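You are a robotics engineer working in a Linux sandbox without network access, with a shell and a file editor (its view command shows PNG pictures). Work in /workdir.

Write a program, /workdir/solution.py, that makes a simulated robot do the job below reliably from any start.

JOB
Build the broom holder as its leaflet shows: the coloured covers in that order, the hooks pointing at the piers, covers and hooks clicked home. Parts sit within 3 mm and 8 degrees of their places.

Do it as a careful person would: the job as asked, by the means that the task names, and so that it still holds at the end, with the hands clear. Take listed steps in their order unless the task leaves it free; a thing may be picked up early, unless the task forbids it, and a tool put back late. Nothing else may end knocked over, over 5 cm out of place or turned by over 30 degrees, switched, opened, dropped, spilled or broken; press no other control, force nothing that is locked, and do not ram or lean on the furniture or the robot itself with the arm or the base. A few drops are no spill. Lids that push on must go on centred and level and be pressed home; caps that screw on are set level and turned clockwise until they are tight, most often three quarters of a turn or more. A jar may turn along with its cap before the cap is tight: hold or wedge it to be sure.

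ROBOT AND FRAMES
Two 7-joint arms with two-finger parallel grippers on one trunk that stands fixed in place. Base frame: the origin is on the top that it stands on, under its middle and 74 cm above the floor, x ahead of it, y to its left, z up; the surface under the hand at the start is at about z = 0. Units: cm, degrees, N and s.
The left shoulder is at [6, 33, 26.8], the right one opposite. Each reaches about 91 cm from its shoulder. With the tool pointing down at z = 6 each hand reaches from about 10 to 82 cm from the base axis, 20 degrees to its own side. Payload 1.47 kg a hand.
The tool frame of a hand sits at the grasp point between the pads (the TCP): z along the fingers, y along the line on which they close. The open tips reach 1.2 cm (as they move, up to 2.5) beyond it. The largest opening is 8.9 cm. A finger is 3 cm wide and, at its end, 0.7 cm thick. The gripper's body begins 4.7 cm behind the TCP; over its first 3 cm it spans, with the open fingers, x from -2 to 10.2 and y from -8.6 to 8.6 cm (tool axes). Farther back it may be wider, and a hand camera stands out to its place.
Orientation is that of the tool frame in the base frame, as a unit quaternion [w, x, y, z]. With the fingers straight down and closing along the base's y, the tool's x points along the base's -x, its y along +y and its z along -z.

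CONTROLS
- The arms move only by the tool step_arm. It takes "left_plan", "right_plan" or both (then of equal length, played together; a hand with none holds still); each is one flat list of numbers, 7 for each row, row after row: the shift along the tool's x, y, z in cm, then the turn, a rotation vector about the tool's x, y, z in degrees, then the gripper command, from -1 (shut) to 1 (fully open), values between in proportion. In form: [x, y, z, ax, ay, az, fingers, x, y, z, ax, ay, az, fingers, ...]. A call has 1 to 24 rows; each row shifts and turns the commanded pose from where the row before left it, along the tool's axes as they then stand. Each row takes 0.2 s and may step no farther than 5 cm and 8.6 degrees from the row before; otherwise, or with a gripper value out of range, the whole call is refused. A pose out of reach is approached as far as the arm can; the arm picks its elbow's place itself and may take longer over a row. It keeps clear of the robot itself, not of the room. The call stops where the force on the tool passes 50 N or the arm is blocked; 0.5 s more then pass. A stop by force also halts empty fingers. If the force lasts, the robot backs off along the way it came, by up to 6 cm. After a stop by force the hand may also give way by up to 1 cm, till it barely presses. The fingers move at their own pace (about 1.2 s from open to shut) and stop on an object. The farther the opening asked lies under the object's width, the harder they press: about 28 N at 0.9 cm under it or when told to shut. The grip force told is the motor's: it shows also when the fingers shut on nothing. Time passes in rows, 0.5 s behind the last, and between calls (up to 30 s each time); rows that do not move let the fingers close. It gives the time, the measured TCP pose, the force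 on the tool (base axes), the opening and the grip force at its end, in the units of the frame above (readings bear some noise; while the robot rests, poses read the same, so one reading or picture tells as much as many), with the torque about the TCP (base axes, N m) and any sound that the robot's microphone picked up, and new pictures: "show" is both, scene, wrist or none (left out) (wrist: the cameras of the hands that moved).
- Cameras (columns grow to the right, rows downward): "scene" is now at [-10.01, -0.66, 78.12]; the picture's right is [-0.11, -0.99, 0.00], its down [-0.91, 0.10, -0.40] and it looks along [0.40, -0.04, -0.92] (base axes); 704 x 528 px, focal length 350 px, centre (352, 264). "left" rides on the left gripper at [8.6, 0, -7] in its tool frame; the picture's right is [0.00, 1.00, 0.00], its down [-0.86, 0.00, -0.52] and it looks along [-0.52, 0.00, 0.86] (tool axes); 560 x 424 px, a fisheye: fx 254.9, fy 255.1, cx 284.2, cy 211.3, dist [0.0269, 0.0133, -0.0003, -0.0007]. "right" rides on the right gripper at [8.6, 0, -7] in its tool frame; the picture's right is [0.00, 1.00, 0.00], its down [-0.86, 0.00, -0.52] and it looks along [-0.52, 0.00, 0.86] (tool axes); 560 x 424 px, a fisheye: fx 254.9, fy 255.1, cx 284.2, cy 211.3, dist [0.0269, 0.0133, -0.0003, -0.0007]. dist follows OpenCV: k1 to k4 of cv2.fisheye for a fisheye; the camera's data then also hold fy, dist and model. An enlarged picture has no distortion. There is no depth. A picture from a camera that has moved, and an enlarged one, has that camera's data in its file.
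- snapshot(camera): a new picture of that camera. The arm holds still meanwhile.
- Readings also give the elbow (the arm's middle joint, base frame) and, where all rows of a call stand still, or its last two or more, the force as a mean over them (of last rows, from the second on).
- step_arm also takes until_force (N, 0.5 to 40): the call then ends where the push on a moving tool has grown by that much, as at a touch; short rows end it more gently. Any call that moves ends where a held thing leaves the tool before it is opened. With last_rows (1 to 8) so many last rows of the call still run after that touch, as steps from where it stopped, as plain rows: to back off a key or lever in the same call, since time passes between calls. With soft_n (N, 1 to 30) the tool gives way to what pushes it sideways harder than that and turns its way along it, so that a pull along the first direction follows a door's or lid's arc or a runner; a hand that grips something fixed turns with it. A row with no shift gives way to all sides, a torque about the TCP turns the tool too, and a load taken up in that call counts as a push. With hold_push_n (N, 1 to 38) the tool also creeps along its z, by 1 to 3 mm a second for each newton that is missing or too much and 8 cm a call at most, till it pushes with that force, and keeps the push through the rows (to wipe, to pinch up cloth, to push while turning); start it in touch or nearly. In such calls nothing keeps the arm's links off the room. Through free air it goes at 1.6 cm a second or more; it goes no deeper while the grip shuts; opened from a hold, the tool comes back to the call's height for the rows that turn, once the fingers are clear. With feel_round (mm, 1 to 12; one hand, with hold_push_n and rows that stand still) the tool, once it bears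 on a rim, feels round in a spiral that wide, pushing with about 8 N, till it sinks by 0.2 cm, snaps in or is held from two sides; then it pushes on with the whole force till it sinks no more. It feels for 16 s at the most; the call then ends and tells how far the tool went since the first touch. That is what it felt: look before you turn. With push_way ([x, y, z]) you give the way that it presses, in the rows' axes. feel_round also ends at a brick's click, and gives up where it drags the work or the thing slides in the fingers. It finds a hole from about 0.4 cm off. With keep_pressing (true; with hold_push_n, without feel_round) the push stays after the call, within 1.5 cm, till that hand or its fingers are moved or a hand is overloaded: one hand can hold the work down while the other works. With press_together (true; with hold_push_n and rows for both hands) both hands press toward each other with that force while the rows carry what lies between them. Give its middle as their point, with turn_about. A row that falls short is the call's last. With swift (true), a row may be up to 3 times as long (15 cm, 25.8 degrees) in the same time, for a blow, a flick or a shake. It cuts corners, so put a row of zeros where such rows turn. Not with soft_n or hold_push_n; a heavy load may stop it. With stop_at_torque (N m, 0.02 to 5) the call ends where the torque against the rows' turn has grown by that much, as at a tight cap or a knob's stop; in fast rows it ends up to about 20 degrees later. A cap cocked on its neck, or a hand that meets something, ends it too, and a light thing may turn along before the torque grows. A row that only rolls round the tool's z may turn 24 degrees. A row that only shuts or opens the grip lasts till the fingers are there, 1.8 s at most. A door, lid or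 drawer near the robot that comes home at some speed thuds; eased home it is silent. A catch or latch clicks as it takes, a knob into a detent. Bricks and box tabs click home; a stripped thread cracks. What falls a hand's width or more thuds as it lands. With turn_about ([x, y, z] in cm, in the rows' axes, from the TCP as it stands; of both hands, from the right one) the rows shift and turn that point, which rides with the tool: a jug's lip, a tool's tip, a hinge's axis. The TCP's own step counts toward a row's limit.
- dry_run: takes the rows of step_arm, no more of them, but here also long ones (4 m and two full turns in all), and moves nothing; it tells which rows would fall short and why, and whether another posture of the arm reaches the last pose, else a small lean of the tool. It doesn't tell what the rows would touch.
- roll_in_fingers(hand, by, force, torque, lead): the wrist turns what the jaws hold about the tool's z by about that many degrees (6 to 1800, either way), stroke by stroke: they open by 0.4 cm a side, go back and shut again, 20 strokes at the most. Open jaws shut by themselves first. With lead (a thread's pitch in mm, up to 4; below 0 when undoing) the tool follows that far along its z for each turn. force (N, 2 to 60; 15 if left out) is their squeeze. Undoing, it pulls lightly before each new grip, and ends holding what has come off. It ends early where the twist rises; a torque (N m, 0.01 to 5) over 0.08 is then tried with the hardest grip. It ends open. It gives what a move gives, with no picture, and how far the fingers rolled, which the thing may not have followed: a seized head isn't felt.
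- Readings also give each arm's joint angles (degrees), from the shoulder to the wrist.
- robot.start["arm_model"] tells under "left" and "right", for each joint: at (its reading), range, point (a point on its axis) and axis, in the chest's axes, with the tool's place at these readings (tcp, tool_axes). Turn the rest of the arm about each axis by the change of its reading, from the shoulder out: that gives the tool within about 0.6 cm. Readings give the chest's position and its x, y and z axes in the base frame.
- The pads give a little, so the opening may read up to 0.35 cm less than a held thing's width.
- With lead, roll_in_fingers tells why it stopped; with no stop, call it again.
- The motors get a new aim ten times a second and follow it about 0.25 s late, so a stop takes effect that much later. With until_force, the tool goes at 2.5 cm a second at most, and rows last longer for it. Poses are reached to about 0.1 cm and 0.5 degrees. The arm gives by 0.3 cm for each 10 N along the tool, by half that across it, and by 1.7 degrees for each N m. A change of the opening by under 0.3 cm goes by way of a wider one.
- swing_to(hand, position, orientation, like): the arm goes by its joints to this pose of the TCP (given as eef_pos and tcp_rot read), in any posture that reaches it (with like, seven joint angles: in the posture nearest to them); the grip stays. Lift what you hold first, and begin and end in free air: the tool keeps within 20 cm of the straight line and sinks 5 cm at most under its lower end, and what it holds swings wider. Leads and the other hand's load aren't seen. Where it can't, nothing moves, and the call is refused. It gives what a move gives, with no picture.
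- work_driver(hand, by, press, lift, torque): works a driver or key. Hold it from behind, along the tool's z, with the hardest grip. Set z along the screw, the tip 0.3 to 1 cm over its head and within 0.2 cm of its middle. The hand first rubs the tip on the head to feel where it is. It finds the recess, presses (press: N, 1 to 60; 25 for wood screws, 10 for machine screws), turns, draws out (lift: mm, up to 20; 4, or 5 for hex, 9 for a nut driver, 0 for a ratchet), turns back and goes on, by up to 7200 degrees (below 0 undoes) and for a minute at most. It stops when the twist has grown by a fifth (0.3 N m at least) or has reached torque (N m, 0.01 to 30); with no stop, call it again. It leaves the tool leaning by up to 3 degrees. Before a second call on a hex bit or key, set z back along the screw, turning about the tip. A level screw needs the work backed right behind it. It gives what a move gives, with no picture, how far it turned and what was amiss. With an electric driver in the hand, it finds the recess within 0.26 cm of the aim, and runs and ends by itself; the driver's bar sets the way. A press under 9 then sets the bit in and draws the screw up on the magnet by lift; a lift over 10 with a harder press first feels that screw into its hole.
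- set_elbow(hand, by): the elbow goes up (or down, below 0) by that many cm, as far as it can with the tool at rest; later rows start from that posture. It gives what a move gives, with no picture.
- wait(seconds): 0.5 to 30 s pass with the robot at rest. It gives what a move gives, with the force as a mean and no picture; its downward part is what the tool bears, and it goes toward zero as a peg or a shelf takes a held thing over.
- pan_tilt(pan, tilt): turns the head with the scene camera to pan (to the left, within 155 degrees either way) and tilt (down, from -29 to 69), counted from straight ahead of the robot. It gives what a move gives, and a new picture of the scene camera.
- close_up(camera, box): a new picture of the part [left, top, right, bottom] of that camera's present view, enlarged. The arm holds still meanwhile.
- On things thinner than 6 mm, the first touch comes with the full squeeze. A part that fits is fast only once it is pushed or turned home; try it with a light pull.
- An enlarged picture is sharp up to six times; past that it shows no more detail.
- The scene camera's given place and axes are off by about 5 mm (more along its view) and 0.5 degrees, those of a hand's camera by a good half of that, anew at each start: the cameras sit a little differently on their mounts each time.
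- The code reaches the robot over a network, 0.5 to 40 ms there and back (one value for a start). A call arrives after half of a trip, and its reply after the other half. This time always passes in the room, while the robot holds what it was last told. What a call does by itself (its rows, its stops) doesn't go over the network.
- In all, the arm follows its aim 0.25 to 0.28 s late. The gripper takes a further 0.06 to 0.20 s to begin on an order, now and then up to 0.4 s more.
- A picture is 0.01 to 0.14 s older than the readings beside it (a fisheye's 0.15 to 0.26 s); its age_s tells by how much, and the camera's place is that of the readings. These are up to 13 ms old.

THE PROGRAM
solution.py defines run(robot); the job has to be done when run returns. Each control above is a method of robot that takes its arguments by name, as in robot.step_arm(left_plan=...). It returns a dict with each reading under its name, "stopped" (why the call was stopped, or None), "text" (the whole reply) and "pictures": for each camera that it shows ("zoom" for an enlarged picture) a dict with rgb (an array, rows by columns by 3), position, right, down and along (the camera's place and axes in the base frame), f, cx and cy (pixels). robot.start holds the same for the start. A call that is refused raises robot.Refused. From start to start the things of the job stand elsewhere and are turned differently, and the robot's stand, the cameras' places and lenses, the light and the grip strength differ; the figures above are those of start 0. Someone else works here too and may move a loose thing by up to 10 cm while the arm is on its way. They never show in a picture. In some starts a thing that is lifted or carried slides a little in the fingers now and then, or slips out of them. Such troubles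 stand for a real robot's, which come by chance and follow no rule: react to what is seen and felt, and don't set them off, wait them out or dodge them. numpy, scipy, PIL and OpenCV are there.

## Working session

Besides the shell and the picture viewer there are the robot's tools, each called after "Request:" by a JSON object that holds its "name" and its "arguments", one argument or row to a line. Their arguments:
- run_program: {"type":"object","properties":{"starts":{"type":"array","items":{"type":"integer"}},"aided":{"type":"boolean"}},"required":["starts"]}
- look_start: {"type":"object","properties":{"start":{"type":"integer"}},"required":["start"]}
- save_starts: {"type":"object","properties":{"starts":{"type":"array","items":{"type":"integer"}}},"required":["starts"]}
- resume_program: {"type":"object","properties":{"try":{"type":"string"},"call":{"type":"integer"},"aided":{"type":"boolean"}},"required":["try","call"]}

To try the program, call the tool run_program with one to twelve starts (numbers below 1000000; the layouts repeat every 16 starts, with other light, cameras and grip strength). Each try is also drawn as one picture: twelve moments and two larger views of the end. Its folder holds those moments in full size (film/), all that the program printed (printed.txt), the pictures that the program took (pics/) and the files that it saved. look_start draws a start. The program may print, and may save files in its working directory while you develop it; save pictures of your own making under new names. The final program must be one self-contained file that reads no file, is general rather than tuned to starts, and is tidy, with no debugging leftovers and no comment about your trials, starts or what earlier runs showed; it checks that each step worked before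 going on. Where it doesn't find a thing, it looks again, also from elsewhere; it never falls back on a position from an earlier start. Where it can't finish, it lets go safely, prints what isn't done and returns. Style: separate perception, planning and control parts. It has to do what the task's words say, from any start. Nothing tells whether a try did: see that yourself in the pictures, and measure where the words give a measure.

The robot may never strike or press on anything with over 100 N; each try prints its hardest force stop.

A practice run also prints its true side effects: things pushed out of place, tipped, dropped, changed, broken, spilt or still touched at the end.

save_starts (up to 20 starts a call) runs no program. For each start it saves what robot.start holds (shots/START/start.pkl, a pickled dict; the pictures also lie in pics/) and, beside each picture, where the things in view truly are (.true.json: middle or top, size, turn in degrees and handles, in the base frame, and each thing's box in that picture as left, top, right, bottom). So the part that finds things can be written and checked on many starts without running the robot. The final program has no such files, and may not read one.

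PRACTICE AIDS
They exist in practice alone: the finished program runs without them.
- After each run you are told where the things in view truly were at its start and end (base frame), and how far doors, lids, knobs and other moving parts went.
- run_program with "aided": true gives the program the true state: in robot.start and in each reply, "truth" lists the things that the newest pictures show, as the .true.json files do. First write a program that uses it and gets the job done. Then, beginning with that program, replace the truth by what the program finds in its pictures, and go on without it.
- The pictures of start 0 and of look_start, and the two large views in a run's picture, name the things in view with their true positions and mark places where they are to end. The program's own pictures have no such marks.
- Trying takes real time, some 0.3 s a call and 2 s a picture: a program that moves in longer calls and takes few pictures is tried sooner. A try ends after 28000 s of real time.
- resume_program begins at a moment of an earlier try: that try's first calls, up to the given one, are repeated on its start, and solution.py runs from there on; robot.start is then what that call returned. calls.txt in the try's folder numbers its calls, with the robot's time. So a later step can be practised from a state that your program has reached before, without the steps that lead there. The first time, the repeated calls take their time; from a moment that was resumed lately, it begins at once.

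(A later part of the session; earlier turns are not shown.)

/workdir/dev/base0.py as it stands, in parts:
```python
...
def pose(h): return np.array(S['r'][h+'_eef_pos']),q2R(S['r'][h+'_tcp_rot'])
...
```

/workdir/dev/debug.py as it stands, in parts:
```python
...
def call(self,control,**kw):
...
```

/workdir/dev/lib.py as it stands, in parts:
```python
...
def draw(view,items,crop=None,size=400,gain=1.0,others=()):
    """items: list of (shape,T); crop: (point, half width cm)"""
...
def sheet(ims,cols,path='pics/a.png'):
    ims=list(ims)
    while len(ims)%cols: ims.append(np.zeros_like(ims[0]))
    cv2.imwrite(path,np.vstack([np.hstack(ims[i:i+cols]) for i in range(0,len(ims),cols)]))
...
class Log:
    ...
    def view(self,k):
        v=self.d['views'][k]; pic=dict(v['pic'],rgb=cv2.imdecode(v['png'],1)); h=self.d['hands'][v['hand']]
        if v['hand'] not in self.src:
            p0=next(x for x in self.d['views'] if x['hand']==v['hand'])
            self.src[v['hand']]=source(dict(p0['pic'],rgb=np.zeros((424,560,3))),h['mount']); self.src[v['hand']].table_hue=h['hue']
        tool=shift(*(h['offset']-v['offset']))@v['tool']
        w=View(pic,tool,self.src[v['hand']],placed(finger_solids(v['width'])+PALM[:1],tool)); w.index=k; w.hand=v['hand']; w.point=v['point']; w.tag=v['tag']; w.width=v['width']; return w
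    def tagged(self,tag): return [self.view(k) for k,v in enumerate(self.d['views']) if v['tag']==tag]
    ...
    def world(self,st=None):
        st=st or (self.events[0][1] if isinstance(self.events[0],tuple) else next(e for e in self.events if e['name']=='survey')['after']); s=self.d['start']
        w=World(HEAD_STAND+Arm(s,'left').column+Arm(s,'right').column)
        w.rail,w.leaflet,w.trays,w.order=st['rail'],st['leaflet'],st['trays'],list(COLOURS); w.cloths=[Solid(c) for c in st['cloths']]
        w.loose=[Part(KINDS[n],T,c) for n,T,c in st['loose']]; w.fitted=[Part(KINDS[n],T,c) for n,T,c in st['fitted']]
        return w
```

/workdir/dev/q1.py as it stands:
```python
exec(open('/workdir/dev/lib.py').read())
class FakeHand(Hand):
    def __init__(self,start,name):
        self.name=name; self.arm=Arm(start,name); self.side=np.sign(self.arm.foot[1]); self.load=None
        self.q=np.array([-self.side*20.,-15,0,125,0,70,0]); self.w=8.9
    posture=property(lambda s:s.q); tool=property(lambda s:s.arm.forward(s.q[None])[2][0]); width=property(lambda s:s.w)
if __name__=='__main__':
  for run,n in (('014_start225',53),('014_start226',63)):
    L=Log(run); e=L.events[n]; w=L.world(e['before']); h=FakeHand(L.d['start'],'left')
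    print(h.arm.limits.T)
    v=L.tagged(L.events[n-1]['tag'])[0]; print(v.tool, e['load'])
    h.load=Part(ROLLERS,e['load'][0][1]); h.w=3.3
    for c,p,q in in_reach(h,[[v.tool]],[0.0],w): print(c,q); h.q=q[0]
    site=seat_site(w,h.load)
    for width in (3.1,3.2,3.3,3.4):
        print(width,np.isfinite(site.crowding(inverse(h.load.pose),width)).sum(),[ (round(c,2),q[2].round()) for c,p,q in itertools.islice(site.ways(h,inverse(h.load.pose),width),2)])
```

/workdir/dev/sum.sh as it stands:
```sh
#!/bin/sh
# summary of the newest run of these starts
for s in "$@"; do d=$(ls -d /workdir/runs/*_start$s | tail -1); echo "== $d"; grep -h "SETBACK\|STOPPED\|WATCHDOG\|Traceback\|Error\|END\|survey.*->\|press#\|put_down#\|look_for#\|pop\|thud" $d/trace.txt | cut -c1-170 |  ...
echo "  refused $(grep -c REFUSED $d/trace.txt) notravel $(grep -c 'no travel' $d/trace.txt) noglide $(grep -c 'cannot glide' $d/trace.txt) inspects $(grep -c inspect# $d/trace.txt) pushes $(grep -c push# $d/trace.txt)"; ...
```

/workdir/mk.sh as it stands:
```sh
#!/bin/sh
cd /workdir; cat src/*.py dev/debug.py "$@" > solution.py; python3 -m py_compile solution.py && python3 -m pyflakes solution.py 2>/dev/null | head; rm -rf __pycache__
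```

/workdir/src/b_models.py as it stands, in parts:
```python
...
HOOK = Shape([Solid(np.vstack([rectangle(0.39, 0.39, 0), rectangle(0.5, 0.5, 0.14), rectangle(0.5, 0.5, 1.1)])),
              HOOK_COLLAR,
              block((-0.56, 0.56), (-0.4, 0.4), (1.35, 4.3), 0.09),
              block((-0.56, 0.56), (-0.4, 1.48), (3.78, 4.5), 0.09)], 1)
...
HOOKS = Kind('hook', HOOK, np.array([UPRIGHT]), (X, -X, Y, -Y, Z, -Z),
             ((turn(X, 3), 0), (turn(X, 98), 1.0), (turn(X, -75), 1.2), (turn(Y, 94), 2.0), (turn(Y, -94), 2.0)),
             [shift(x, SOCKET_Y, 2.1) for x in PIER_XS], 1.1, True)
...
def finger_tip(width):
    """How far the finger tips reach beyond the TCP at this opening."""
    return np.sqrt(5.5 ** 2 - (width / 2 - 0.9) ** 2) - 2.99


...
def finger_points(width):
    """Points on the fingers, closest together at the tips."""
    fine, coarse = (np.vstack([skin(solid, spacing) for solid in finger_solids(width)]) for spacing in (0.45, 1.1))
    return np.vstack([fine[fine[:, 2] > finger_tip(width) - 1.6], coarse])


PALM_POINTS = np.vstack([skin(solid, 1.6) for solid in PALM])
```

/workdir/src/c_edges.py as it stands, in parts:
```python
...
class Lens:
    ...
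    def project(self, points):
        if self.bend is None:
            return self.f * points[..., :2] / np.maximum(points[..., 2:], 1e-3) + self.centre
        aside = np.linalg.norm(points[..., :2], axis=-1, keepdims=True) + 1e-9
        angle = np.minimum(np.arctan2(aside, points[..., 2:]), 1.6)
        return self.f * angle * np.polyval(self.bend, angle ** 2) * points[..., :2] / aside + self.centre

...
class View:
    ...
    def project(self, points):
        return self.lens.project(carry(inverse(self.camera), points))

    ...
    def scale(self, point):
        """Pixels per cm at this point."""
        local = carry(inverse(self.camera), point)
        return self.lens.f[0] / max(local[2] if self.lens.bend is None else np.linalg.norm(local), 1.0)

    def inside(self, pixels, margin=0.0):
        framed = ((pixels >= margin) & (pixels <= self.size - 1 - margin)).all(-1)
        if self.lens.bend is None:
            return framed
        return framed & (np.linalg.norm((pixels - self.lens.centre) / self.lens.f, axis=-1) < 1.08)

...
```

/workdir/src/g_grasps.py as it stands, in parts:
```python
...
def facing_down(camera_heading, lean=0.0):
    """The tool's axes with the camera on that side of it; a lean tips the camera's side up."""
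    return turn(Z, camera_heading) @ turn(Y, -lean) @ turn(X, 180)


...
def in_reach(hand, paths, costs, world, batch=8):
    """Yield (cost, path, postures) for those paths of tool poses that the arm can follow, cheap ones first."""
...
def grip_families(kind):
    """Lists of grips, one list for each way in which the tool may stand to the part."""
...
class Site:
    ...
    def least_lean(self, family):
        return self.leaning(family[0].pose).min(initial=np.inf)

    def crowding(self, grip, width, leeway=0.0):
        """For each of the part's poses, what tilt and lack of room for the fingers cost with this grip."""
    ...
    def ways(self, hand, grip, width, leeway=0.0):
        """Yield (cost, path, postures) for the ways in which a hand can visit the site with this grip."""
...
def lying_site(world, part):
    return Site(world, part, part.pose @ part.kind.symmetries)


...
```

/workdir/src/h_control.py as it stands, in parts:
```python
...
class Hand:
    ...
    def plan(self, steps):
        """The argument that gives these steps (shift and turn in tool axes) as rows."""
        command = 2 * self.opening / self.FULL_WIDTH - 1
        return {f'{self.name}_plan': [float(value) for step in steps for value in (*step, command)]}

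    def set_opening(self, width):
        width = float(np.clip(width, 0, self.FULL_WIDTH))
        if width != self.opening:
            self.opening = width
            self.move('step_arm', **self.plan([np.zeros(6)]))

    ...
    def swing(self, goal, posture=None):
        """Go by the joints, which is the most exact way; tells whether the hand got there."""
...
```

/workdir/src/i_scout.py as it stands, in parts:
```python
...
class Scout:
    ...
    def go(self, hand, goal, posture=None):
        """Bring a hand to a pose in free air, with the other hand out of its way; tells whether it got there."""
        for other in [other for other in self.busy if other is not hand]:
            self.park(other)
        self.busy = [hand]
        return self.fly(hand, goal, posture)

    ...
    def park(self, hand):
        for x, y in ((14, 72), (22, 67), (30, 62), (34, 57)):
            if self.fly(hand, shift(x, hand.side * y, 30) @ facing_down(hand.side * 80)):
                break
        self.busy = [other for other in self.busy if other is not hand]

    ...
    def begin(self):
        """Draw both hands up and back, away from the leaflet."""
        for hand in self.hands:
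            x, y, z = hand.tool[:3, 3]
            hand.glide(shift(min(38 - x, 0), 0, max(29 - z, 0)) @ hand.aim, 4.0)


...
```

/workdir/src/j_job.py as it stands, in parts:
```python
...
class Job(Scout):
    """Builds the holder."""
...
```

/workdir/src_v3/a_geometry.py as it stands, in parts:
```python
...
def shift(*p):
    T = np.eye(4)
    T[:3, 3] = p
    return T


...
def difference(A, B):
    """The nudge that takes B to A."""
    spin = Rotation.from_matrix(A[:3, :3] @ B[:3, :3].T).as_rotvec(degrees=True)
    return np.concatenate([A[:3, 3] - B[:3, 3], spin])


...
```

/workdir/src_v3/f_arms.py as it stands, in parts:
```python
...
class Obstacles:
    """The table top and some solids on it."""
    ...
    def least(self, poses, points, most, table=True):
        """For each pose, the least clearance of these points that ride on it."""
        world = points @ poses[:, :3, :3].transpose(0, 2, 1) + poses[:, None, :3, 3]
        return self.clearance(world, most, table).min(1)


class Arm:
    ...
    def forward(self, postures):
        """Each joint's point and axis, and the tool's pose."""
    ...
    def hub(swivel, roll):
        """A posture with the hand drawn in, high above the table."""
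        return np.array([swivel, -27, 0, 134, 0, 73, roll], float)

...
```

Request:
{"name": "run_program", "arguments": {
  "starts": [232,235,236,237],
  "aided": true
}}

```text
start 232: the program ran to its end; ended at 981 s after 631 calls; force stops 0; side effects: none; picture: runs/024_start232/film.png
truly, at the start (base frame, cm): holder rail middle [38.4, 0.3, 3.5], turned -91.0 degrees; steel axle middle [27.6, 41.1, 2.9], turned -91.0 degrees; rubber roller middle [49.9, 17.6, 1.4], turned 88.0 degrees; steel axle middle [27.5, 36.7, 2.9], turned -91.0 degrees; rubber roller middle [39.1, 29.4, 1.8], turned -111.0 degrees; steel axle middle [27.4, 32.3, 2.9], turned -91.0 degrees; rubber roller middle [50.4, 7.2, 1.4], turned 135.0 degrees; steel axle middle [27.3, 27.9, 2.9], turned -91.0 degrees; rubber roller middle [19.7, 17.0, 1.4], turned 75.0 degrees; red cover middle [54.4, -34.0, 0.6], turned -179.0 degrees; yellow cover middle [47.7, -24.9, 1.0], turned 106.0 degrees; green cover middle [42.6, -37.5, 1.0], turned -9.0 degrees; blue cover middle [40.3, -27.3, 1.0], turned -90.0 degrees; cloth hook middle [21.7, -26.6, 2.3], turned -157.0 degrees; cloth hook middle [28.2, -31.5, 2.8], turned -90.0 degrees; cloth hook middle [27.7, -46.5, 1.0], turned 3.0 degrees
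truly, at the end (base frame, cm): holder rail middle [38.5, 0.2, 3.5], turned -91.0 degrees; steel axle middle [40.2, 11.2, 4.5], turned 140.0 degrees; rubber roller middle [39.9, 3.2, 4.6], turned 164.0 degrees; steel axle middle [39.9, 3.1, 4.5], turned -161.0 degrees; rubber roller middle [40.2, 11.2, 4.6], turned -115.0 degrees; steel axle middle [39.7, -4.9, 4.5], turned 179.0 degrees; rubber roller middle [39.7, -4.9, 4.6], turned -159.0 degrees; steel axle middle [39.6, -12.9, 4.5], turned -146.0 degrees; rubber roller middle [39.6, -12.9, 4.6], turned 166.0 degrees; red cover middle [40.1, 9.7, 6.6], turned -91.0 degrees; yellow cover middle [39.9, 1.7, 6.6], turned 88.0 degrees; green cover middle [39.7, -6.3, 6.6], turned 88.0 degrees; blue cover middle [39.5, -14.3, 6.6], turned -92.0 degrees; cloth hook middle [36.0, 8.3, 4.4], turned -91.0 degrees; cloth hook middle [35.8, 0.3, 4.4], turned -91.0 degrees; cloth hook middle [35.4, -15.7, 4.4], turned -92.0 degrees
Trying again: the roller was not gripped.

start 235: the program ran to its end; ended at 1737 s after 1293 calls; force stops 0; side effects: none; picture: runs/024_start235/film.png
truly, at the start (base frame, cm): holder rail middle [32.8, -4.0, 3.5], turned -90.0 degrees; steel axle middle [23.3, 35.1, 2.9], turned -90.0 degrees; rubber roller middle [14.3, 12.4, 1.4], turned -127.0 degrees; steel axle middle [23.3, 30.7, 2.9], turned -90.0 degrees; rubber roller middle [32.7, 34.9, 1.8], turned -89.0 degrees; steel axle middle [23.3, 26.3, 2.9], turned -90.0 degrees; rubber roller middle [25.7, 40.9, 1.4], turned 89.0 degrees; steel axle middle [23.3, 21.9, 2.9], turned -90.0 degrees; rubber roller middle [43.5, -4.2, 1.4], turned 177.0 degrees; red cover middle [43.1, -40.9, 1.0], turned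 86.0 degrees; yellow cover middle [39.4, -32.3, 1.0], turned 111.0 degrees; green cover middle [35.3, -40.7, 1.0], turned -90.0 degrees; blue cover middle [32.4, -29.1, 1.0], turned -1.0 degrees; cloth hook middle [21.5, -20.6, 2.3], turned -18.0 degrees; cloth hook middle [15.0, -32.2, 0.7], turned 19.0 degrees; cloth hook middle [20.2, -40.6, 2.7], turned -68.0 degrees
truly, at the end (base frame, cm): holder rail middle [32.9, -3.8, 3.5], turned -90.0 degrees; rubber roller middle [34.3, -8.7, 4.6], turned 166.0 degrees; rubber roller middle [34.3, -0.7, 4.6], turned -81.0 degrees; steel axle middle [34.3, -8.8, 4.5], turned -140.0 degrees; rubber roller middle [34.3, 7.3, 4.6], turned 104.0 degrees; steel axle middle [34.3, -16.8, 4.5], turned -127.0 degrees; rubber roller middle [34.4, -16.9, 4.6], turned 134.0 degrees; red cover middle [34.3, 5.7, 6.6], turned 90.0 degrees; yellow cover middle [34.3, -2.3, 6.6], turned 90.0 degrees; green cover middle [34.3, -10.3, 6.6], turned -90.0 degrees; blue cover middle [34.3, -18.3, 6.6], turned -90.0 degrees; cloth hook middle [30.3, 12.2, 4.4], turned -90.0 degrees; cloth hook middle [15.0, -32.2, 0.7], turned 19.0 degrees; cloth hook middle [30.2, -3.8, 4.4], turned -90.0 degrees; cloth hook middle [30.3, 4.2, 4.4], turned -90.0 degrees; cloth hook middle [30.2, -11.8, 4.4], turned -90.0 degrees
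Trying again: the hook was not where it had been.
Trying again: no hook is found that can be gripped.
Trying again: no hook is found that can be gripped.
Not done: 1 of the hooks are not fitted.

start 236: the program ran to its end; ended at 1150 s after 787 calls; force stops 0; side effects: none; picture: runs/024_start236/film.png
truly, at the start (base frame, cm): holder rail middle [26.3, 1.2, 3.5], turned 73.0 degrees; steel axle middle [26.2, 40.8, 2.9], turned -86.0 degrees; rubber roller middle [37.2, 39.5, 1.8], turned 87.0 degrees; steel axle middle [26.5, 36.4, 2.9], turned -86.0 degrees; rubber roller middle [45.4, 41.1, 1.8], turned -104.0 degrees; steel axle middle [26.8, 32.0, 2.9], turned -86.0 degrees; rubber roller middle [41.5, 19.6, 1.4], turned -133.0 degrees; steel axle middle [27.1, 27.6, 2.9], turned -86.0 degrees; rubber roller middle [46.9, 7.6, 1.4], turned -53.0 degrees; red cover middle [47.3, -35.7, 1.0], turned -90.0 degrees; yellow cover middle [46.0, -16.8, 0.6], turned -64.0 degrees; green cover middle [40.3, -35.7, 1.0], turned -90.0 degrees; blue cover middle [40.3, -27.3, 1.0], turned -90.0 degrees; cloth hook middle [14.6, -23.2, 2.3], turned 168.0 degrees; cloth hook middle [16.7, -32.4, 2.3], turned 170.0 degrees; cloth hook middle [25.8, -32.3, 2.7], turned -12.0 degrees
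truly, at the end (base frame, cm): holder rail middle [26.3, 1.1, 3.5], turned 73.0 degrees; steel axle middle [28.7, 13.9, 4.5], turned -57.0 degrees; rubber roller middle [26.4, 6.4, 4.6], turned 79.0 degrees; steel axle middle [26.4, 6.3, 4.5], turned -57.0 degrees; rubber roller middle [28.7, 14.0, 4.6], turned -71.0 degrees; steel axle middle [24.1, -1.4, 4.5], turned -37.0 degrees; rubber roller middle [24.1, -1.4, 4.6], turned -140.0 degrees; steel axle middle [21.7, -9.0, 4.5], turned -56.0 degrees; rubber roller middle [21.6, -9.0, 4.6], turned -56.0 degrees; red cover middle [22.1, -7.6, 6.6], turned -107.0 degrees; yellow cover middle [24.5, 0.0, 6.6], turned -107.0 degrees; green cover middle [26.8, 7.7, 6.6], turned -107.0 degrees; blue cover middle [29.2, 15.3, 6.6], turned 73.0 degrees; cloth hook middle [33.5, 15.6, 4.4], turned 73.0 degrees; cloth hook middle [24.1, -15.0, 4.4], turned 73.0 degrees; cloth hook middle [28.8, 0.3, 4.4], turned 73.0 degrees
Trying again: the hook was not where it had been.

start 237: the program ran to its end; ended at 863 s after 599 calls; force stops 0; side effects: none; picture: runs/024_start237/film.png
truly, at the start (base frame, cm): holder rail middle [37.8, -9.6, 3.5], turned -90.0 degrees; steel axle middle [28.3, 30.1, 2.9], turned -90.0 degrees; rubber roller middle [23.1, 6.7, 1.4], turned 170.0 degrees; steel axle middle [28.3, 25.7, 2.9], turned -90.0 degrees; rubber roller middle [33.0, 29.3, 1.8], turned 96.0 degrees; steel axle middle [28.3, 21.3, 2.9], turned -90.0 degrees; rubber roller middle [19.2, 32.4, 1.4], turned 43.0 degrees; steel axle middle [28.3, 16.9, 2.9], turned -90.0 degrees; rubber roller middle [46.9, -0.7, 1.4], turned -132.0 degrees; red cover middle [48.0, -45.0, 1.0], turned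 -89.0 degrees; yellow cover middle [47.9, -36.6, 1.0], turned -89.0 degrees; green cover middle [41.0, -45.1, 1.0], turned -89.0 degrees; blue cover middle [41.5, -35.0, 1.0], turned -96.0 degrees; cloth hook middle [31.1, -33.9, 2.7], turned -80.0 degrees; cloth hook middle [28.8, -41.1, 2.8], turned -89.0 degrees; cloth hook middle [12.9, -48.2, 2.3], turned -59.0 degrees
truly, at the end (base frame, cm): holder rail middle [37.9, -9.7, 3.5], turned -90.0 degrees; steel axle middle [39.4, 1.4, 4.5], turned -160.0 degrees; rubber roller middle [39.3, -14.7, 4.6], turned 179.0 degrees; steel axle middle [39.3, -6.7, 4.5], turned -147.0 degrees; rubber roller middle [39.3, -6.7, 4.6], turned 148.0 degrees; steel axle middle [39.4, -14.7, 4.5], turned -120.0 degrees; rubber roller middle [39.4, 1.4, 4.6], turned 113.0 degrees; steel axle middle [39.4, -22.7, 4.5], turned -100.0 degrees; rubber roller middle [39.4, -22.7, 4.6], turned -17.0 degrees; red cover middle [39.3, -0.2, 6.6], turned -90.0 degrees; yellow cover middle [39.3, -8.2, 6.6], turned -90.0 degrees; green cover middle [39.4, -16.2, 6.6], turned -90.0 degrees; blue cover middle [39.4, -24.2, 6.6], turned -90.0 degrees; cloth hook middle [35.3, 6.3, 4.4], turned -90.0 degrees; cloth hook middle [35.3, -9.7, 4.4], turned -90.0 degrees; cloth hook middle [35.3, -17.7, 4.4], turned -90.0 degrees
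Trying again: the roller slipped out of the fingers.
```

```bash
cd /workdir; N=40 dev/sum.sh 232 235 236 237
```

```text
== /workdir/runs/024_start232
[ 224 c131 v40] survey#0 -> rail [38.4   0.32 -0.  ] -91.1 ['red', 'yellow', 'green', 'blue'] {'axle': 4, 'roller': 4, 'cover': 4, 'hook': 5}
[ 329 c226 v59]   pick#51 SETBACK the roller was not gripped [0.93]
[ 329 c226 v59]  fetch#49 SETBACK the roller was not gripped [0.93]
[ 329 c226 v59] look_for#53 roller@[38.9 29.4  1.8]
[ 388 c276 v75] survey#55 -> rail [38.38  0.28 -0.  ] -91.1 ['red', 'yellow', 'green', 'blue'] {'axle': 0, 'roller': 4, 'cover': 4, 'hook': 5}
[ 738 c536 v124]  put_down#182 right 
[ 748 c544 v125] look_for#185 hook@[ 45.  -34.5   1.4]
[ 775 c565 v130]  put_down#192 right 
[ 788 c574 v131] look_for#195 hook@[ 45.  -34.5   2.7]
[ 853 c627 v143] END clicks 9 fitted 17 t 981.4
  refused 4 notravel 0 noglide 0 inspects 8 pushes 18
== /workdir/runs/024_start235
[ 248 c166 v36] survey#0 -> rail [32.81 -3.96 -0.  ] -90.0 ['red', 'yellow', 'green', 'blue'] {'axle': 4, 'roller': 4, 'cover': 4, 'hook': 5}
[ 694 c511 v104]   confirm#170 SETBACK the hook was not where it had been [0.45]
[ 694 c511 v104]   pick#169 SETBACK the hook was not where it had been [0.45]
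[ 694 c511 v104]  fetch#166 SETBACK the hook was not where it had been [0.45]
[ 694 c511 v104] look_for#171 hook@[ 31.9 -38.9   1.6]
[ 897 c711 v112]  fetch#184 SETBACK no hook is found that can be gripped []
[ 973 c762 v128] survey#189 -> rail [32.91 -3.76 -0.  ] -90.1 ['red', 'yellow', 'green', 'blue'] {'axle': 0, 'roller': 0, 'cover': 0, 'hook': 1}
[1124 c921 v128]  fetch#191 SETBACK no hook is found that can be gripped []
[1195 c972 v144] survey#196 -> rail [32.85 -3.78 -0.  ] -90.0 ['red', 'yellow', 'green', 'blue'] {'axle': 0, 'roller': 0, 'cover': 0, 'hook': 1}
[1330 c1105 v144] WATCHDOG
[1330 c1105 v144] END clicks 8 fitted 16 t 1737.5
  refused 188 notravel 14 noglide 11 inspects 7 pushes 19
== /workdir/runs/024_start236
[ 351 c276 v40] survey#0 -> rail [26.3   1.15 -0.  ] 73.4 ['red', 'yellow', 'green', 'blue'] {'axle': 4, 'roller': 4, 'cover': 4, 'hook': 5}
[ 823 c629 v105]      heard: pop
[ 828 c632 v106] press#169 hook@[-16.   -2.7   4.4]
[ 845 c647 v108]   confirm#176 SETBACK the hook was not where it had been [0.46]
[ 845 c647 v108]   pick#175 SETBACK the hook was not where it had been [0.46]
[ 845 c647 v108]  fetch#172 SETBACK the hook was not where it had been [0.46]
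[ 845 c647 v108] look_for#177 hook@[ 36.8 -37.8   1.6]
[ 875 c667 v113]  put_down#184 right 
[ 895 c680 v115] look_for#189 hook@[ 45.  -33.    2.7]
[ 960 c729 v127] END clicks 9 fitted 17 t 1150.2
  refused 58 notravel 4 noglide 3 inspects 7 pushes 19
== /workdir/runs/024_start237
[ 221 c132 v40] survey#0 -> rail [37.77 -9.61 -0.  ] -90.1 ['red', 'yellow', 'green', 'blue'] {'axle': 4, 'roller': 4, 'cover': 4, 'hook': 5}
[ 390 c277 v69]       heard: thud
[ 391 c278 v69]      STOPPED stopped (left hand): the held thing left the tool; the commanded pose is now the measured one swing_to None [46.44 -2.99 12.76] F [-1.4, -1.2
[ 391 c279 v69]  bring#81 SETBACK the roller slipped out of the fingers []
[ 391 c279 v69]  insert#80 SETBACK the roller slipped out of the fingers []
[ 391 c279 v69] look_for#82 roller@[46.8 -2.5  2.5]
[ 656 c484 v110]      heard: pop
[ 659 c487 v111] press#177 hook@[ 8.  -2.7  4.4]
[ 745 c573 v120] END clicks 9 fitted 17 t 863.0
  refused 26 notravel 2 noglide 0 inspects 6 pushes 19
```

```bash
cd /workdir; grep -v "touch step_arm\|sight_\|push#\|sits_home" runs/024_start235/trace.txt | sed -n '/fetch#166/,/survey#189 ->/p' | cut -c1-200 | uniq -f3 | head -120
```

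```text
[ 688 c505 v103] fetch#166 hook
[ 689 c505 v103]  approach#167 hook@[ 15.  -32.2   0.7]  -> 
[ 692 c509 v103]  approach#168 hook@[ 31.9 -38.9   1.6]  -> right grip(w0.8 c1.52) at[ 32.29 -39.15   4.31] tilt43
[ 692 c509 v103]  pick#169 hook@[ 31.9 -38.9   1.6] right grip(w0.8 c1.52) at[ 32.29 -39.15   4.31] tilt43
[ 694 c511 v104]   confirm#170 SETBACK the hook was not where it had been [0.45]
[ 694 c511 v104]   pick#169 SETBACK the hook was not where it had been [0.45]
[ 694 c511 v104]  fetch#166 SETBACK the hook was not where it had been [0.45]
[ 694 c511 v104] look_for#171 hook@[ 31.9 -38.9   1.6]
[ 710 c523 v108]  inspect#172 [ 31.93 -38.85   1.56] black -> hook@[ 31.6 -38.9   1.1][0.26] best 0.75
[ 710 c523 v108] fetch#173 hook
[ 710 c523 v108]  approach#174 hook@[ 15.  -32.2   0.7]  -> 
[ 713 c526 v108]  approach#175 hook@[ 31.6 -38.9   1.1]  -> right grip(w1.1 c0.70) at[ 32.7  -39.72   3.54] tilt30
[ 713 c526 v108]  pick#176 hook@[ 31.6 -38.9   1.1] right grip(w1.1 c0.70) at[ 32.7  -39.72   3.54] tilt30
[ 715 c528 v109]   confirm#177 right hook@[ 31.6 -38.9   1.1] -> d[ 0.24 -0.24  0.42] share 0.80
[ 721 c532 v109] insert#178 right
[ 725 c535 v109]  bring#179 right  -> T[ 30.   -11.81   2.1 ]
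[ 733 c540 v111]      heard: snap
[ 738 c545 v112] fetch#184 hook
[ 739 c545 v112]  approach#185 hook@[ 15.  -32.2   0.7]  -> 
[ 740 c545 v112]  approach#186 hook@[ 15.  -32.2   0.7]  -> 
[ 752 c548 v112]    cannot glide right [ 15.94 -32.59   3.52] head -147 tilt 46  row 1, 2 (row 1: the arm would meet the robot's body; short by 1.9 cm and 0.0 degrees; no clear postu
[ 753 c550 v112]    cannot glide right [ 16.2  -32.44   3.32] head -137 tilt 61  row 1, 2 (row 1: the arm would meet the robot's body; short by 1.2 cm and 0.0 degrees; another postur
[ 753 c550 v112]  approach#187 hook@[ 15.  -32.2   0.7]  -> 
[ 753 c550 v112]  drag#188 hook@[ 15.  -32.2   0.7]
[ 757 c553 v112]   REFUSED swing_to right [ 15.5 -32.5  13.2] it found no way there; nothing moved
[ 798 c598 v112]     no travel right [ 15.51 -32.49  13.15]
[ 801 c600 v112]   REFUSED swing_to right [ 15.5 -32.5  13.2] it found no way there; nothing moved
[ 831 c635 v112]     no travel right [ 15.51 -32.49  13.15]
[ 832 c636 v112]   REFUSED swing_to right [ 15.6 -32.2  13.2] it found no way there; nothing moved
[ 862 c673 v112]     no travel right [ 15.59 -32.17  13.15]
[ 864 c675 v112]   REFUSED swing_to right [ 15.3 -32.7  13.2] it found no way there; nothing moved
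[ 896 c710 v112]     no travel right [ 15.28 -32.72  13.15]
[ 897 c711 v112]  fetch#184 SETBACK no hook is found that can be gripped []
[ 897 c711 v112] survey#189 
[ 973 c762 v128]  inspect#190 [ 15.   -32.25   1.91] black -> hook@[ 15.  -32.2   0.7][0.27] best 0.82
[ 973 c762 v128] survey#189 -> rail [32.91 -3.76 -0.  ] -90.1 ['red', 'yellow', 'green', 'blue'] {'axle': 0, 'roller': 0, 'cover': 0, 'hook': 1}
```

```bash
cd /workdir; cat > dev/c2.py <<'E'
exec(open('/workdir/dev/lib.py').read())
L=Log('024_start235'); e=next(e for e in L.events if e['tag']=='fetch191'); w=L.world(e['before']); p=w.loose[0]
print(p.middle,p.pose[:3,:3].T)
ims=[]
for k in range(len(L.d['views'])):
    v=L.view(k)
    if v.inside(v.project(p.middle),30) and (v.point is None or np.linalg.norm(v.point-p.middle)<4): ims.append((v.scale(p.middle),k))
s=sorted(ims)[::-1]
ims=[draw(L.view(k),[(HOOK,p.pose)],(p.middle,7 if L.view(k).point is not None else 14),340,1.3) for _,k in s[:4]+[x for x in s if L.view(x[1]).point is None][:1]]
ims+= [draw(v,[(q.kind.shape,q.pose) for q in L.world(next(e for e in L.events if e['tag']=='confirm170')['before']).loose],None,340,1.4) for v in L.tagged('confirm170')]
L=Log('024_start236')
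ims+= [draw(v,[(q.kind.shape,q.pose) for q in L.world(next(e for e in L.events if e['tag']=='confirm176')['before']).loose],None,340,1.4) for v in L.tagged('confirm176')]
sheet(ims,5)
E
timeout 400 python3 dev/c2.py
```

```text
[ 15.008 -32.204   0.69 ] [[ 0.946  0.325 -0.001]
 [-0.088  0.254 -0.963]
 [-0.313  0.911  0.269]]
```

View /workdir/pics/a.png

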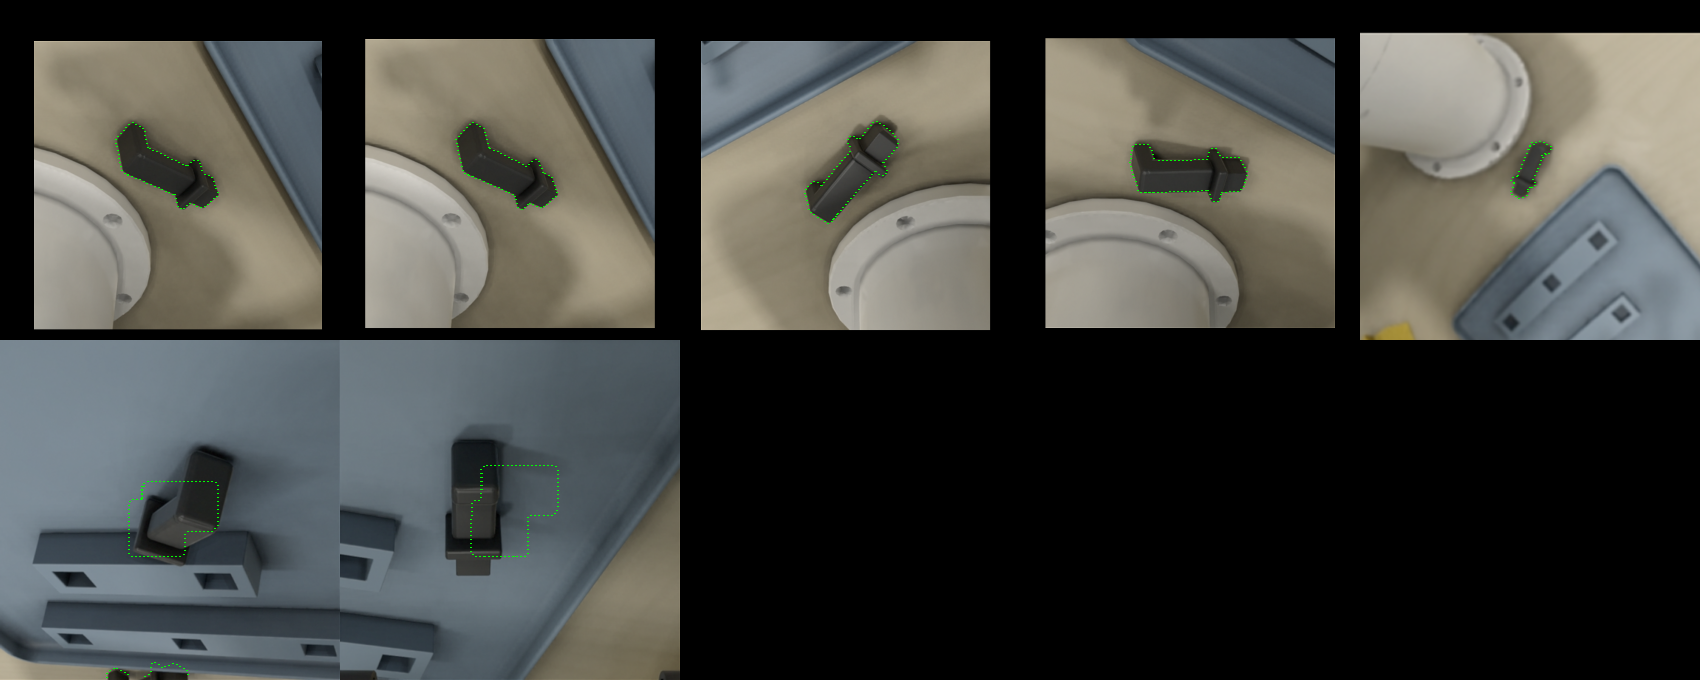

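```bash
cd /workdir; grep -h "cannot glide" runs/024_start23[56]/trace.txt runs/020*/trace.txt | cut -c1-200 | sort -u -k5 | head -20; grep "approach#.*hook@\[ 1" runs/024_start236/trace.txt | cut -c1-150; cat > dev/k3.py <<'E'
exec(open('/workdir/dev/q1.py').read().split("if __name__")[0])
L=Log('024_start235')
e=next(e for e in L.events if e['tag']=='fetch191'); w=L.world(e['before']); part=w.loose[0]
hands=[FakeHand(L.d['start'],n) for n in ('right','left')]
for h in hands: h.camera=type('C',(),dict(mount=L.d['hands'][h.name]['mount']))
src=lying_site(w,part); col=Obstacles(hands[0].arm.column[1:])
for fam in grip_families(HOOKS):
    if not np.isfinite(src.least_lean(fam)): continue
    T=part.pose@fam[0].pose
    best=min(((g.cost+src.crowding(g.pose,g.width).min(),k) for k,g in enumerate(fam[:150])))
    g=fam[best[1]]; T=part.pose@g.pose
    s=f'z{T[:3,2].round(2)} x{T[:3,0].round(2)} w{g.width} cost {best[0]:.2f} col {col.least(T[None],np.vstack([finger_points(round(g.width+0.8,1)),PALM_POINTS]),9,False)[0]:.1f}'
    if np.isfinite(best[0]):
        for h in hands:
            way=next(src.ways(h,g.pose,g.width),None); s+=f' | {h.name} '+('-' if way is None else f'{way[0]:.1f} {way[2][1].round()}')
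    print(s)
E
timeout 560 python3 dev/k3.py
```

```text
[ 997 c769 v128]    cannot glide right [ 15.11 -32.99   3.45] head 23 tilt 22  row 1, 2 (row 1: the arm would meet the robot's body; short by 6.5 cm and 0.0 degrees; no clear postu
[ 991 c764 v128]    cannot glide right [ 15.31 -32.97   3.64] head 28 tilt 34  row 1, 2 (row 1: the arm would meet the robot's body; short by 3.8 cm and 0.0 degrees; no clear postu
[ 993 c766 v128]    cannot glide right [ 15.67 -32.82   3.55] head -146 tilt 47  row 1, 2 (row 1: the arm would meet the robot's body; short by 2.4 cm and 0.0 degrees; no clear postu
[ 752 c548 v112]    cannot glide right [ 15.94 -32.59   3.52] head -147 tilt 46  row 1, 2 (row 1: the arm would meet the robot's body; short by 1.9 cm and 0.0 degrees; no clear postu
[ 753 c550 v112]    cannot glide right [ 16.2  -32.44   3.32] head -137 tilt 61  row 1, 2 (row 1: the arm would meet the robot's body; short by 1.2 cm and 0.0 degrees; another postur
[ 747 c584 v100]    cannot glide right [ 16.84 -31.36   4.6 ] head -99 tilt 30  row 1, 2 (row 1: the arm would meet the robot's body; short by 2.8 cm and 0.0 degrees; another postur
[ 758 c598 v100]    cannot glide right [ 16.84 -31.36   4.6 ] head 81 tilt 30  row 1, 2 (row 1: the arm would meet the robot's body; short by 2.6 cm and 0.0 degrees; no clear postu
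[ 752 c591 v100]    cannot glide right [ 16.89 -31.12   4.77] head -99 tilt 45  row 1, 2 (row 1: the arm would meet the robot's body; short by 1.9 cm and 0.0 degrees; another postur
[1215 c974 v144]    cannot glide right [ 15.27 -32.92   3.59] head 28 tilt 34  row 1, 2 (row 1: the arm would meet the robot's body; short by 3.9 cm and 0.0 degrees; no clear postu
[1077 c863 v128]     cannot glide right [ 15.64 -32.2    4.74] head 0 tilt 15  row 1, 2 (row 1: the arm would meet the robot's body; short by 6.0 cm and 0.0 degrees; no clear postu
[1298 c1066 v144]     cannot glide right [ 15.66 -32.2    4.76] head 0 tilt 15  row 1, 2 (row 1: the arm would meet the robot's body; short by 6.0 cm and 0.0 degrees; no clear postu
[1217 c976 v144]    cannot glide right [ 16.05 -32.64   3.55] head -146 tilt 47  row 1, 2 (row 1: the arm would meet the robot's body; short by 1.8 cm and 0.0 degrees; another postur
[1218 c978 v144]    cannot glide right [ 16.31 -32.49   3.34] head -137 tilt 62  row 1, 2 (row 1: the arm would meet the robot's body; short by 1.3 cm and 0.0 degrees; another postur
[1002 c775 v128]    cannot glide right [ 16.39 -32.52   3.36] head -136 tilt 61  row 1, 2 (row 1: the arm would meet the robot's body; short by 1.1 cm and 0.0 degrees; another postur
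[ 644 c515 v88]  approach#127 hook@[ 14.6 -23.2   2.3]  -> right grip(w1.1 c0.51) at[ 14.86 -22.24   4.62] tilt30
[ 762 c603 v100]  approach#157 hook@[ 16.7 -32.4   2.2]  -> right grip(w0.8 c1.64) at[ 19.16 -32.44   3.5 ] tilt30
z[ 0.28 -0.81 -0.51] x[-0.17  0.48 -0.86] w1.1 cost inf col -0.4
z[ 0.23 -0.66 -0.71] x[-0.23  0.68 -0.7 ] w1.1 cost inf col -1.0
z[ 0.16 -0.46 -0.87] x[-0.28  0.82 -0.49] w1.1 cost inf col -1.5
z[ 0.08 -0.24 -0.97] x[-0.31  0.92 -0.25] w1.1 cost inf col -1.6
z[-0.    0.01 -1.  ] x[-0.32  0.95  0.01] w1.1 cost inf col -1.6
z[-0.09  0.25 -0.96] x[-0.31  0.91  0.27] w1.1 cost inf col -1.3
z[-0.17  0.48 -0.86] x[-0.28  0.81  0.51] w1.1 cost inf col -0.6
z[-0.23  0.68 -0.7 ] x[-0.23  0.66  0.71] w1.1 cost 1.37 col 0.8 | right - | left -
z[-0.28  0.82 -0.49] x[-0.16  0.46  0.87] w1.6 cost 2.05 col 2.0 | right - | left -
z[-0.28  0.82 -0.49] x[ 0.16 -0.46 -0.87] w1.1 cost 2.00 col 1.6 | right - | left -
z[-0.23  0.68 -0.7 ] x[ 0.23 -0.66 -0.71] w1.1 cost 1.35 col 0.8 | right - | left -
z[-0.17  0.48 -0.86] x[ 0.28 -0.81 -0.51] w1.1 cost inf col -0.6
z[-0.09  0.25 -0.96] x[ 0.31 -0.91 -0.27] w1.1 cost inf col -1.3
z[-0.    0.01 -1.  ] x[ 0.32 -0.95 -0.01] w1.1 cost inf col -1.6
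z[ 0.08 -0.24 -0.97] x[ 0.31 -0.92  0.25] w1.1 cost inf col -1.6
z[ 0.16 -0.46 -0.87] x[ 0.28 -0.82  0.49] w1.1 cost inf col -1.5
z[ 0.23 -0.66 -0.71] x[ 0.23 -0.68  0.7 ] w1.1 cost inf col -1.0
z[ 0.28 -0.81 -0.51] x[ 0.17 -0.48  0.86] w1.1 cost inf col -0.4
z[ 0.78  0.41 -0.48] x[-0.55  0.06 -0.83] w4.5 cost inf col -4.5
z[ 0.61  0.41 -0.68] x[-0.73 -0.05 -0.68] w4.5 cost inf col -4.2
z[ 0.4   0.38 -0.83] x[-0.86 -0.15 -0.48] w4.5 cost inf col -4.1
z[ 0.16  0.33 -0.93] x[-0.94 -0.25 -0.25] w4.5 cost inf col -2.9
z[-0.09  0.25 -0.96] x[-0.95 -0.32  0.  ] w4.5 cost 1.71 col -1.4 | right - | left -
z[-0.33  0.16 -0.93] x[-0.89 -0.38  0.25] w4.5 cost inf col -0.7
z[-0.55  0.06 -0.83] x[-0.78 -0.41  0.48] w4.5 cost inf col 1.1
z[-0.73 -0.05 -0.68] x[-0.61 -0.41  0.68] w4.5 cost inf col 2.4
z[-0.86 -0.15 -0.48] x[-0.4  -0.38  0.83] w4.5 cost inf col 2.6
z[-0.86 -0.15 -0.48] x[ 0.4   0.38 -0.83] w4.5 cost inf col 2.6
z[-0.73 -0.05 -0.68] x[ 0.61  0.41 -0.68] w4.5 cost inf col 2.4
z[-0.55  0.06 -0.83] x[ 0.78  0.41 -0.48] w4.5 cost inf col 2.2
z[-0.33  0.16 -0.93] x[ 0.89  0.38 -0.25] w4.5 cost inf col 2.1
z[-0.09  0.25 -0.96] x[ 0.95  0.32 -0.  ] w4.5 cost 1.71 col -0.1 | right - | left -
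z[ 0.16  0.33 -0.93] x[0.94 0.25 0.25] w4.5 cost inf col -2.7
z[ 0.4   0.38 -0.83] x[0.86 0.15 0.48] w4.5 cost inf col -4.3
z[ 0.61  0.41 -0.68] x[0.73 0.05 0.68] w4.5 cost inf col -4.2
z[ 0.78  0.41 -0.48] x[ 0.55 -0.06  0.83] w4.5 cost inf col -4.7
```

```bash
cd /workdir; cat > dev/exp10.py <<'E'
def run(robot):
    job=Job(robot); job.begin()
    left,right=job.hands; job.park(right); job.park(left)
    col=Obstacles(right.arm.column[1:]); pts=np.vstack([finger_points(0.0),PALM_POINTS])
    def dry(hand,goals):
        steps=[(difference(b,a).reshape(2,3)@a[:3,:3]).ravel() for a,b in zip([hand.aim,*goals],goals)]
        try: t=job.link.call('dry_run',**hand.plan(steps))['text']
        except robot.Refused as e: return 'REFUSED '+str(e)
        return t.split('\n')[0]
    for hand in (right,left):
        hand.set_opening(0); hub=hand.arm.hub(0 if hand is right else 0,0); hand.swing(hand.arm.forward(hub[None])[2][0],hub)
        if hand is left: job.go(left,shift(35,0,25)@facing_down(0))
        print(hand.name)
        for h,lean in [(h,l) for h in (0,45,-45) for l in (-30,-45,-60)]+[(h,l) for h in (180,135,225) for l in (30,45,60)]:
            at=shift(15,-32.2,2.4)@facing_down(h,lean)@shift(np.clip(lean/30,-1,1)*1.4,0,-finger_tip(0))
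            ways=list(in_reach(hand,[[at@shift(0,0,-10),at]],[0.0],job.world))
            t=dry(hand,[at@shift(0,0,-10),at])
            print(h,lean,'col %.1f'%col.least(at[None],pts,9,False)[0],ways[0][2][1].round().astype(int).tolist() if ways else None,t[20:230])
        job.park(hand)
E
./mk.sh dev/exp10.py
```

```text
(no output)
```

Request:
{"name": "run_program", "arguments": {
  "starts": [235],
  "aided": true
}}

```text
start 235: the program ran to its end; ended at 28 s after 50 calls; force stops 0; side effects: none; picture: runs/025_start235/film.png
truly, at the start (base frame, cm): holder rail middle [32.8, -4.0, 3.5], turned -90.0 degrees; steel axle middle [23.3, 35.1, 2.9], turned -90.0 degrees; rubber roller middle [14.3, 12.4, 1.4], turned -127.0 degrees; steel axle middle [23.3, 30.7, 2.9], turned -90.0 degrees; rubber roller middle [32.7, 34.9, 1.8], turned -89.0 degrees; steel axle middle [23.3, 26.3, 2.9], turned -90.0 degrees; rubber roller middle [25.7, 40.9, 1.4], turned 89.0 degrees; steel axle middle [23.3, 21.9, 2.9], turned -90.0 degrees; rubber roller middle [43.5, -4.2, 1.4], turned 177.0 degrees; red cover middle [43.1, -40.9, 1.0], turned 86.0 degrees; yellow cover middle [39.4, -32.3, 1.0], turned 111.0 degrees; green cover middle [35.3, -40.7, 1.0], turned -90.0 degrees; blue cover middle [32.4, -29.1, 1.0], turned -1.0 degrees; cloth hook middle [21.5, -20.6, 2.3], turned -18.0 degrees; cloth hook middle [15.0, -32.2, 0.7], turned 19.0 degrees; cloth hook middle [20.2, -40.6, 2.7], turned -68.0 degrees
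truly, at the end (base frame, cm): holder rail middle [32.8, -4.0, 3.5], turned -90.0 degrees; steel axle middle [23.3, 35.1, 2.9], turned -90.0 degrees; rubber roller middle [14.3, 12.4, 1.4], turned -127.0 degrees; steel axle middle [23.3, 30.7, 2.9], turned -90.0 degrees; rubber roller middle [32.7, 34.9, 1.8], turned -89.0 degrees; steel axle middle [23.3, 26.3, 2.9], turned -90.0 degrees; rubber roller middle [25.7, 40.9, 1.4], turned 89.0 degrees; steel axle middle [23.3, 21.9, 2.9], turned -90.0 degrees; rubber roller middle [43.5, -4.2, 1.4], turned 177.0 degrees; red cover middle [43.1, -40.9, 1.0], turned 86.0 degrees; yellow cover middle [39.4, -32.3, 1.0], turned 111.0 degrees; green cover middle [35.3, -40.7, 1.0], turned -90.0 degrees; blue cover middle [32.4, -29.1, 1.0], turned -1.0 degrees; cloth hook middle [21.5, -20.6, 2.3], turned -18.0 degrees; cloth hook middle [15.0, -32.2, 0.7], turned 19.0 degrees; cloth hook middle [20.2, -40.6, 2.7], turned -68.0 degrees
5, 89]  short: row 2 (row 2: the arm would meet the robot's body; short by 4.4 cm and 0.0 degrees; no clear posture reaches the last pose from here)
45 -45 col 2.1 [65, 41, 10, 98, 64, 37, 65]  short: row 2 (row 2: the arm would meet the robot's body; short by 2.4 cm and 0.0 degrees; no clear posture reaches the last pose from here)
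45 -60 col 2.6 [58, 44, 12, 99, 81, 47, 45]  short: row 2 (row 2: the arm would meet the robot's body; short by 1.3 cm and 0.0 degrees; no clear posture reaches the last pose from here)
-45 -30 col 1.8 None  short: row 1, 2 (row 1: the arm is stretched; short by 10.1 cm and 13.0 degrees; no clear posture reaches the last pose from here)
-45 -45 col 2.5 None  short: row 1, 2 (row 1: the arm is stretched; short by 16.0 cm and 24.0 degrees; no clear posture reaches the last pose from here)
-45 -60 col 2.8 None  short: row 1, 2 (row 1: the arm is stretched; short by 20.5 cm and 35.0 degrees; no clear posture reaches the last pose from here)
180 30 col -1.1 [70, 58, 5, 61, 25, 72, -117]  short: row 1, 2 (row 1: joint 7 at its end (1 is at the shoulder); short by 9.9 cm and 48.0 degrees; no clear posture reaches the last pose from here)
180 45 col 2.0 None  short: row 1, 2 (row 1: the arm is stretched; short by 14.6 cm and 72.0 degrees; no clear posture reaches the last pose from here)
180 60 col 2.6 None  short: row 1, 2 (row 1: the arm is stretched; short by 19.8 cm and 96.0 degrees; no clear posture reaches the last pose from here)
135 30 col 0.8 None  short: row 1, 2 (row 1: the arm is stretched; short by 12.9 cm and 43.0 degrees; no clear posture reaches the last pose from here)
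135 45 col 2.2 None  short: row 1, 2 (row 1: the arm is stretched; short by 19.4 cm and 63.0 degrees; no clear posture reaches the last pose from here)
135 60 col 2.8 None  short: row 1, 2 (row 1: the arm is stretched; short by 23.4 cm and 74.0 degrees; no clear posture reaches the last pose from here)
225 30 col -0.1 [71, 41, 7, 95, 39, 35, -90]  short: row 1, 2 (row 1: the arm would meet the other arm; short by 1.4 cm and 5.0 degrees; no clear posture reaches the last pose from here)
225 45 col 2.0 [65, 41, 10, 98, 64, 37, -116]  short: row 2 (row 2: the arm would meet the robot's body; short by 2.5 cm and 0.0 degrees; no clear posture reaches the last pose from here)
225 60 col 2.6 [60, 44, 9, 99, 82, 48, -135]  short: row 2 (row 2: the arm would meet the robot's body; short by 1.4 cm and 0.0 degrees; no clear posture reaches the last pose from here)
```

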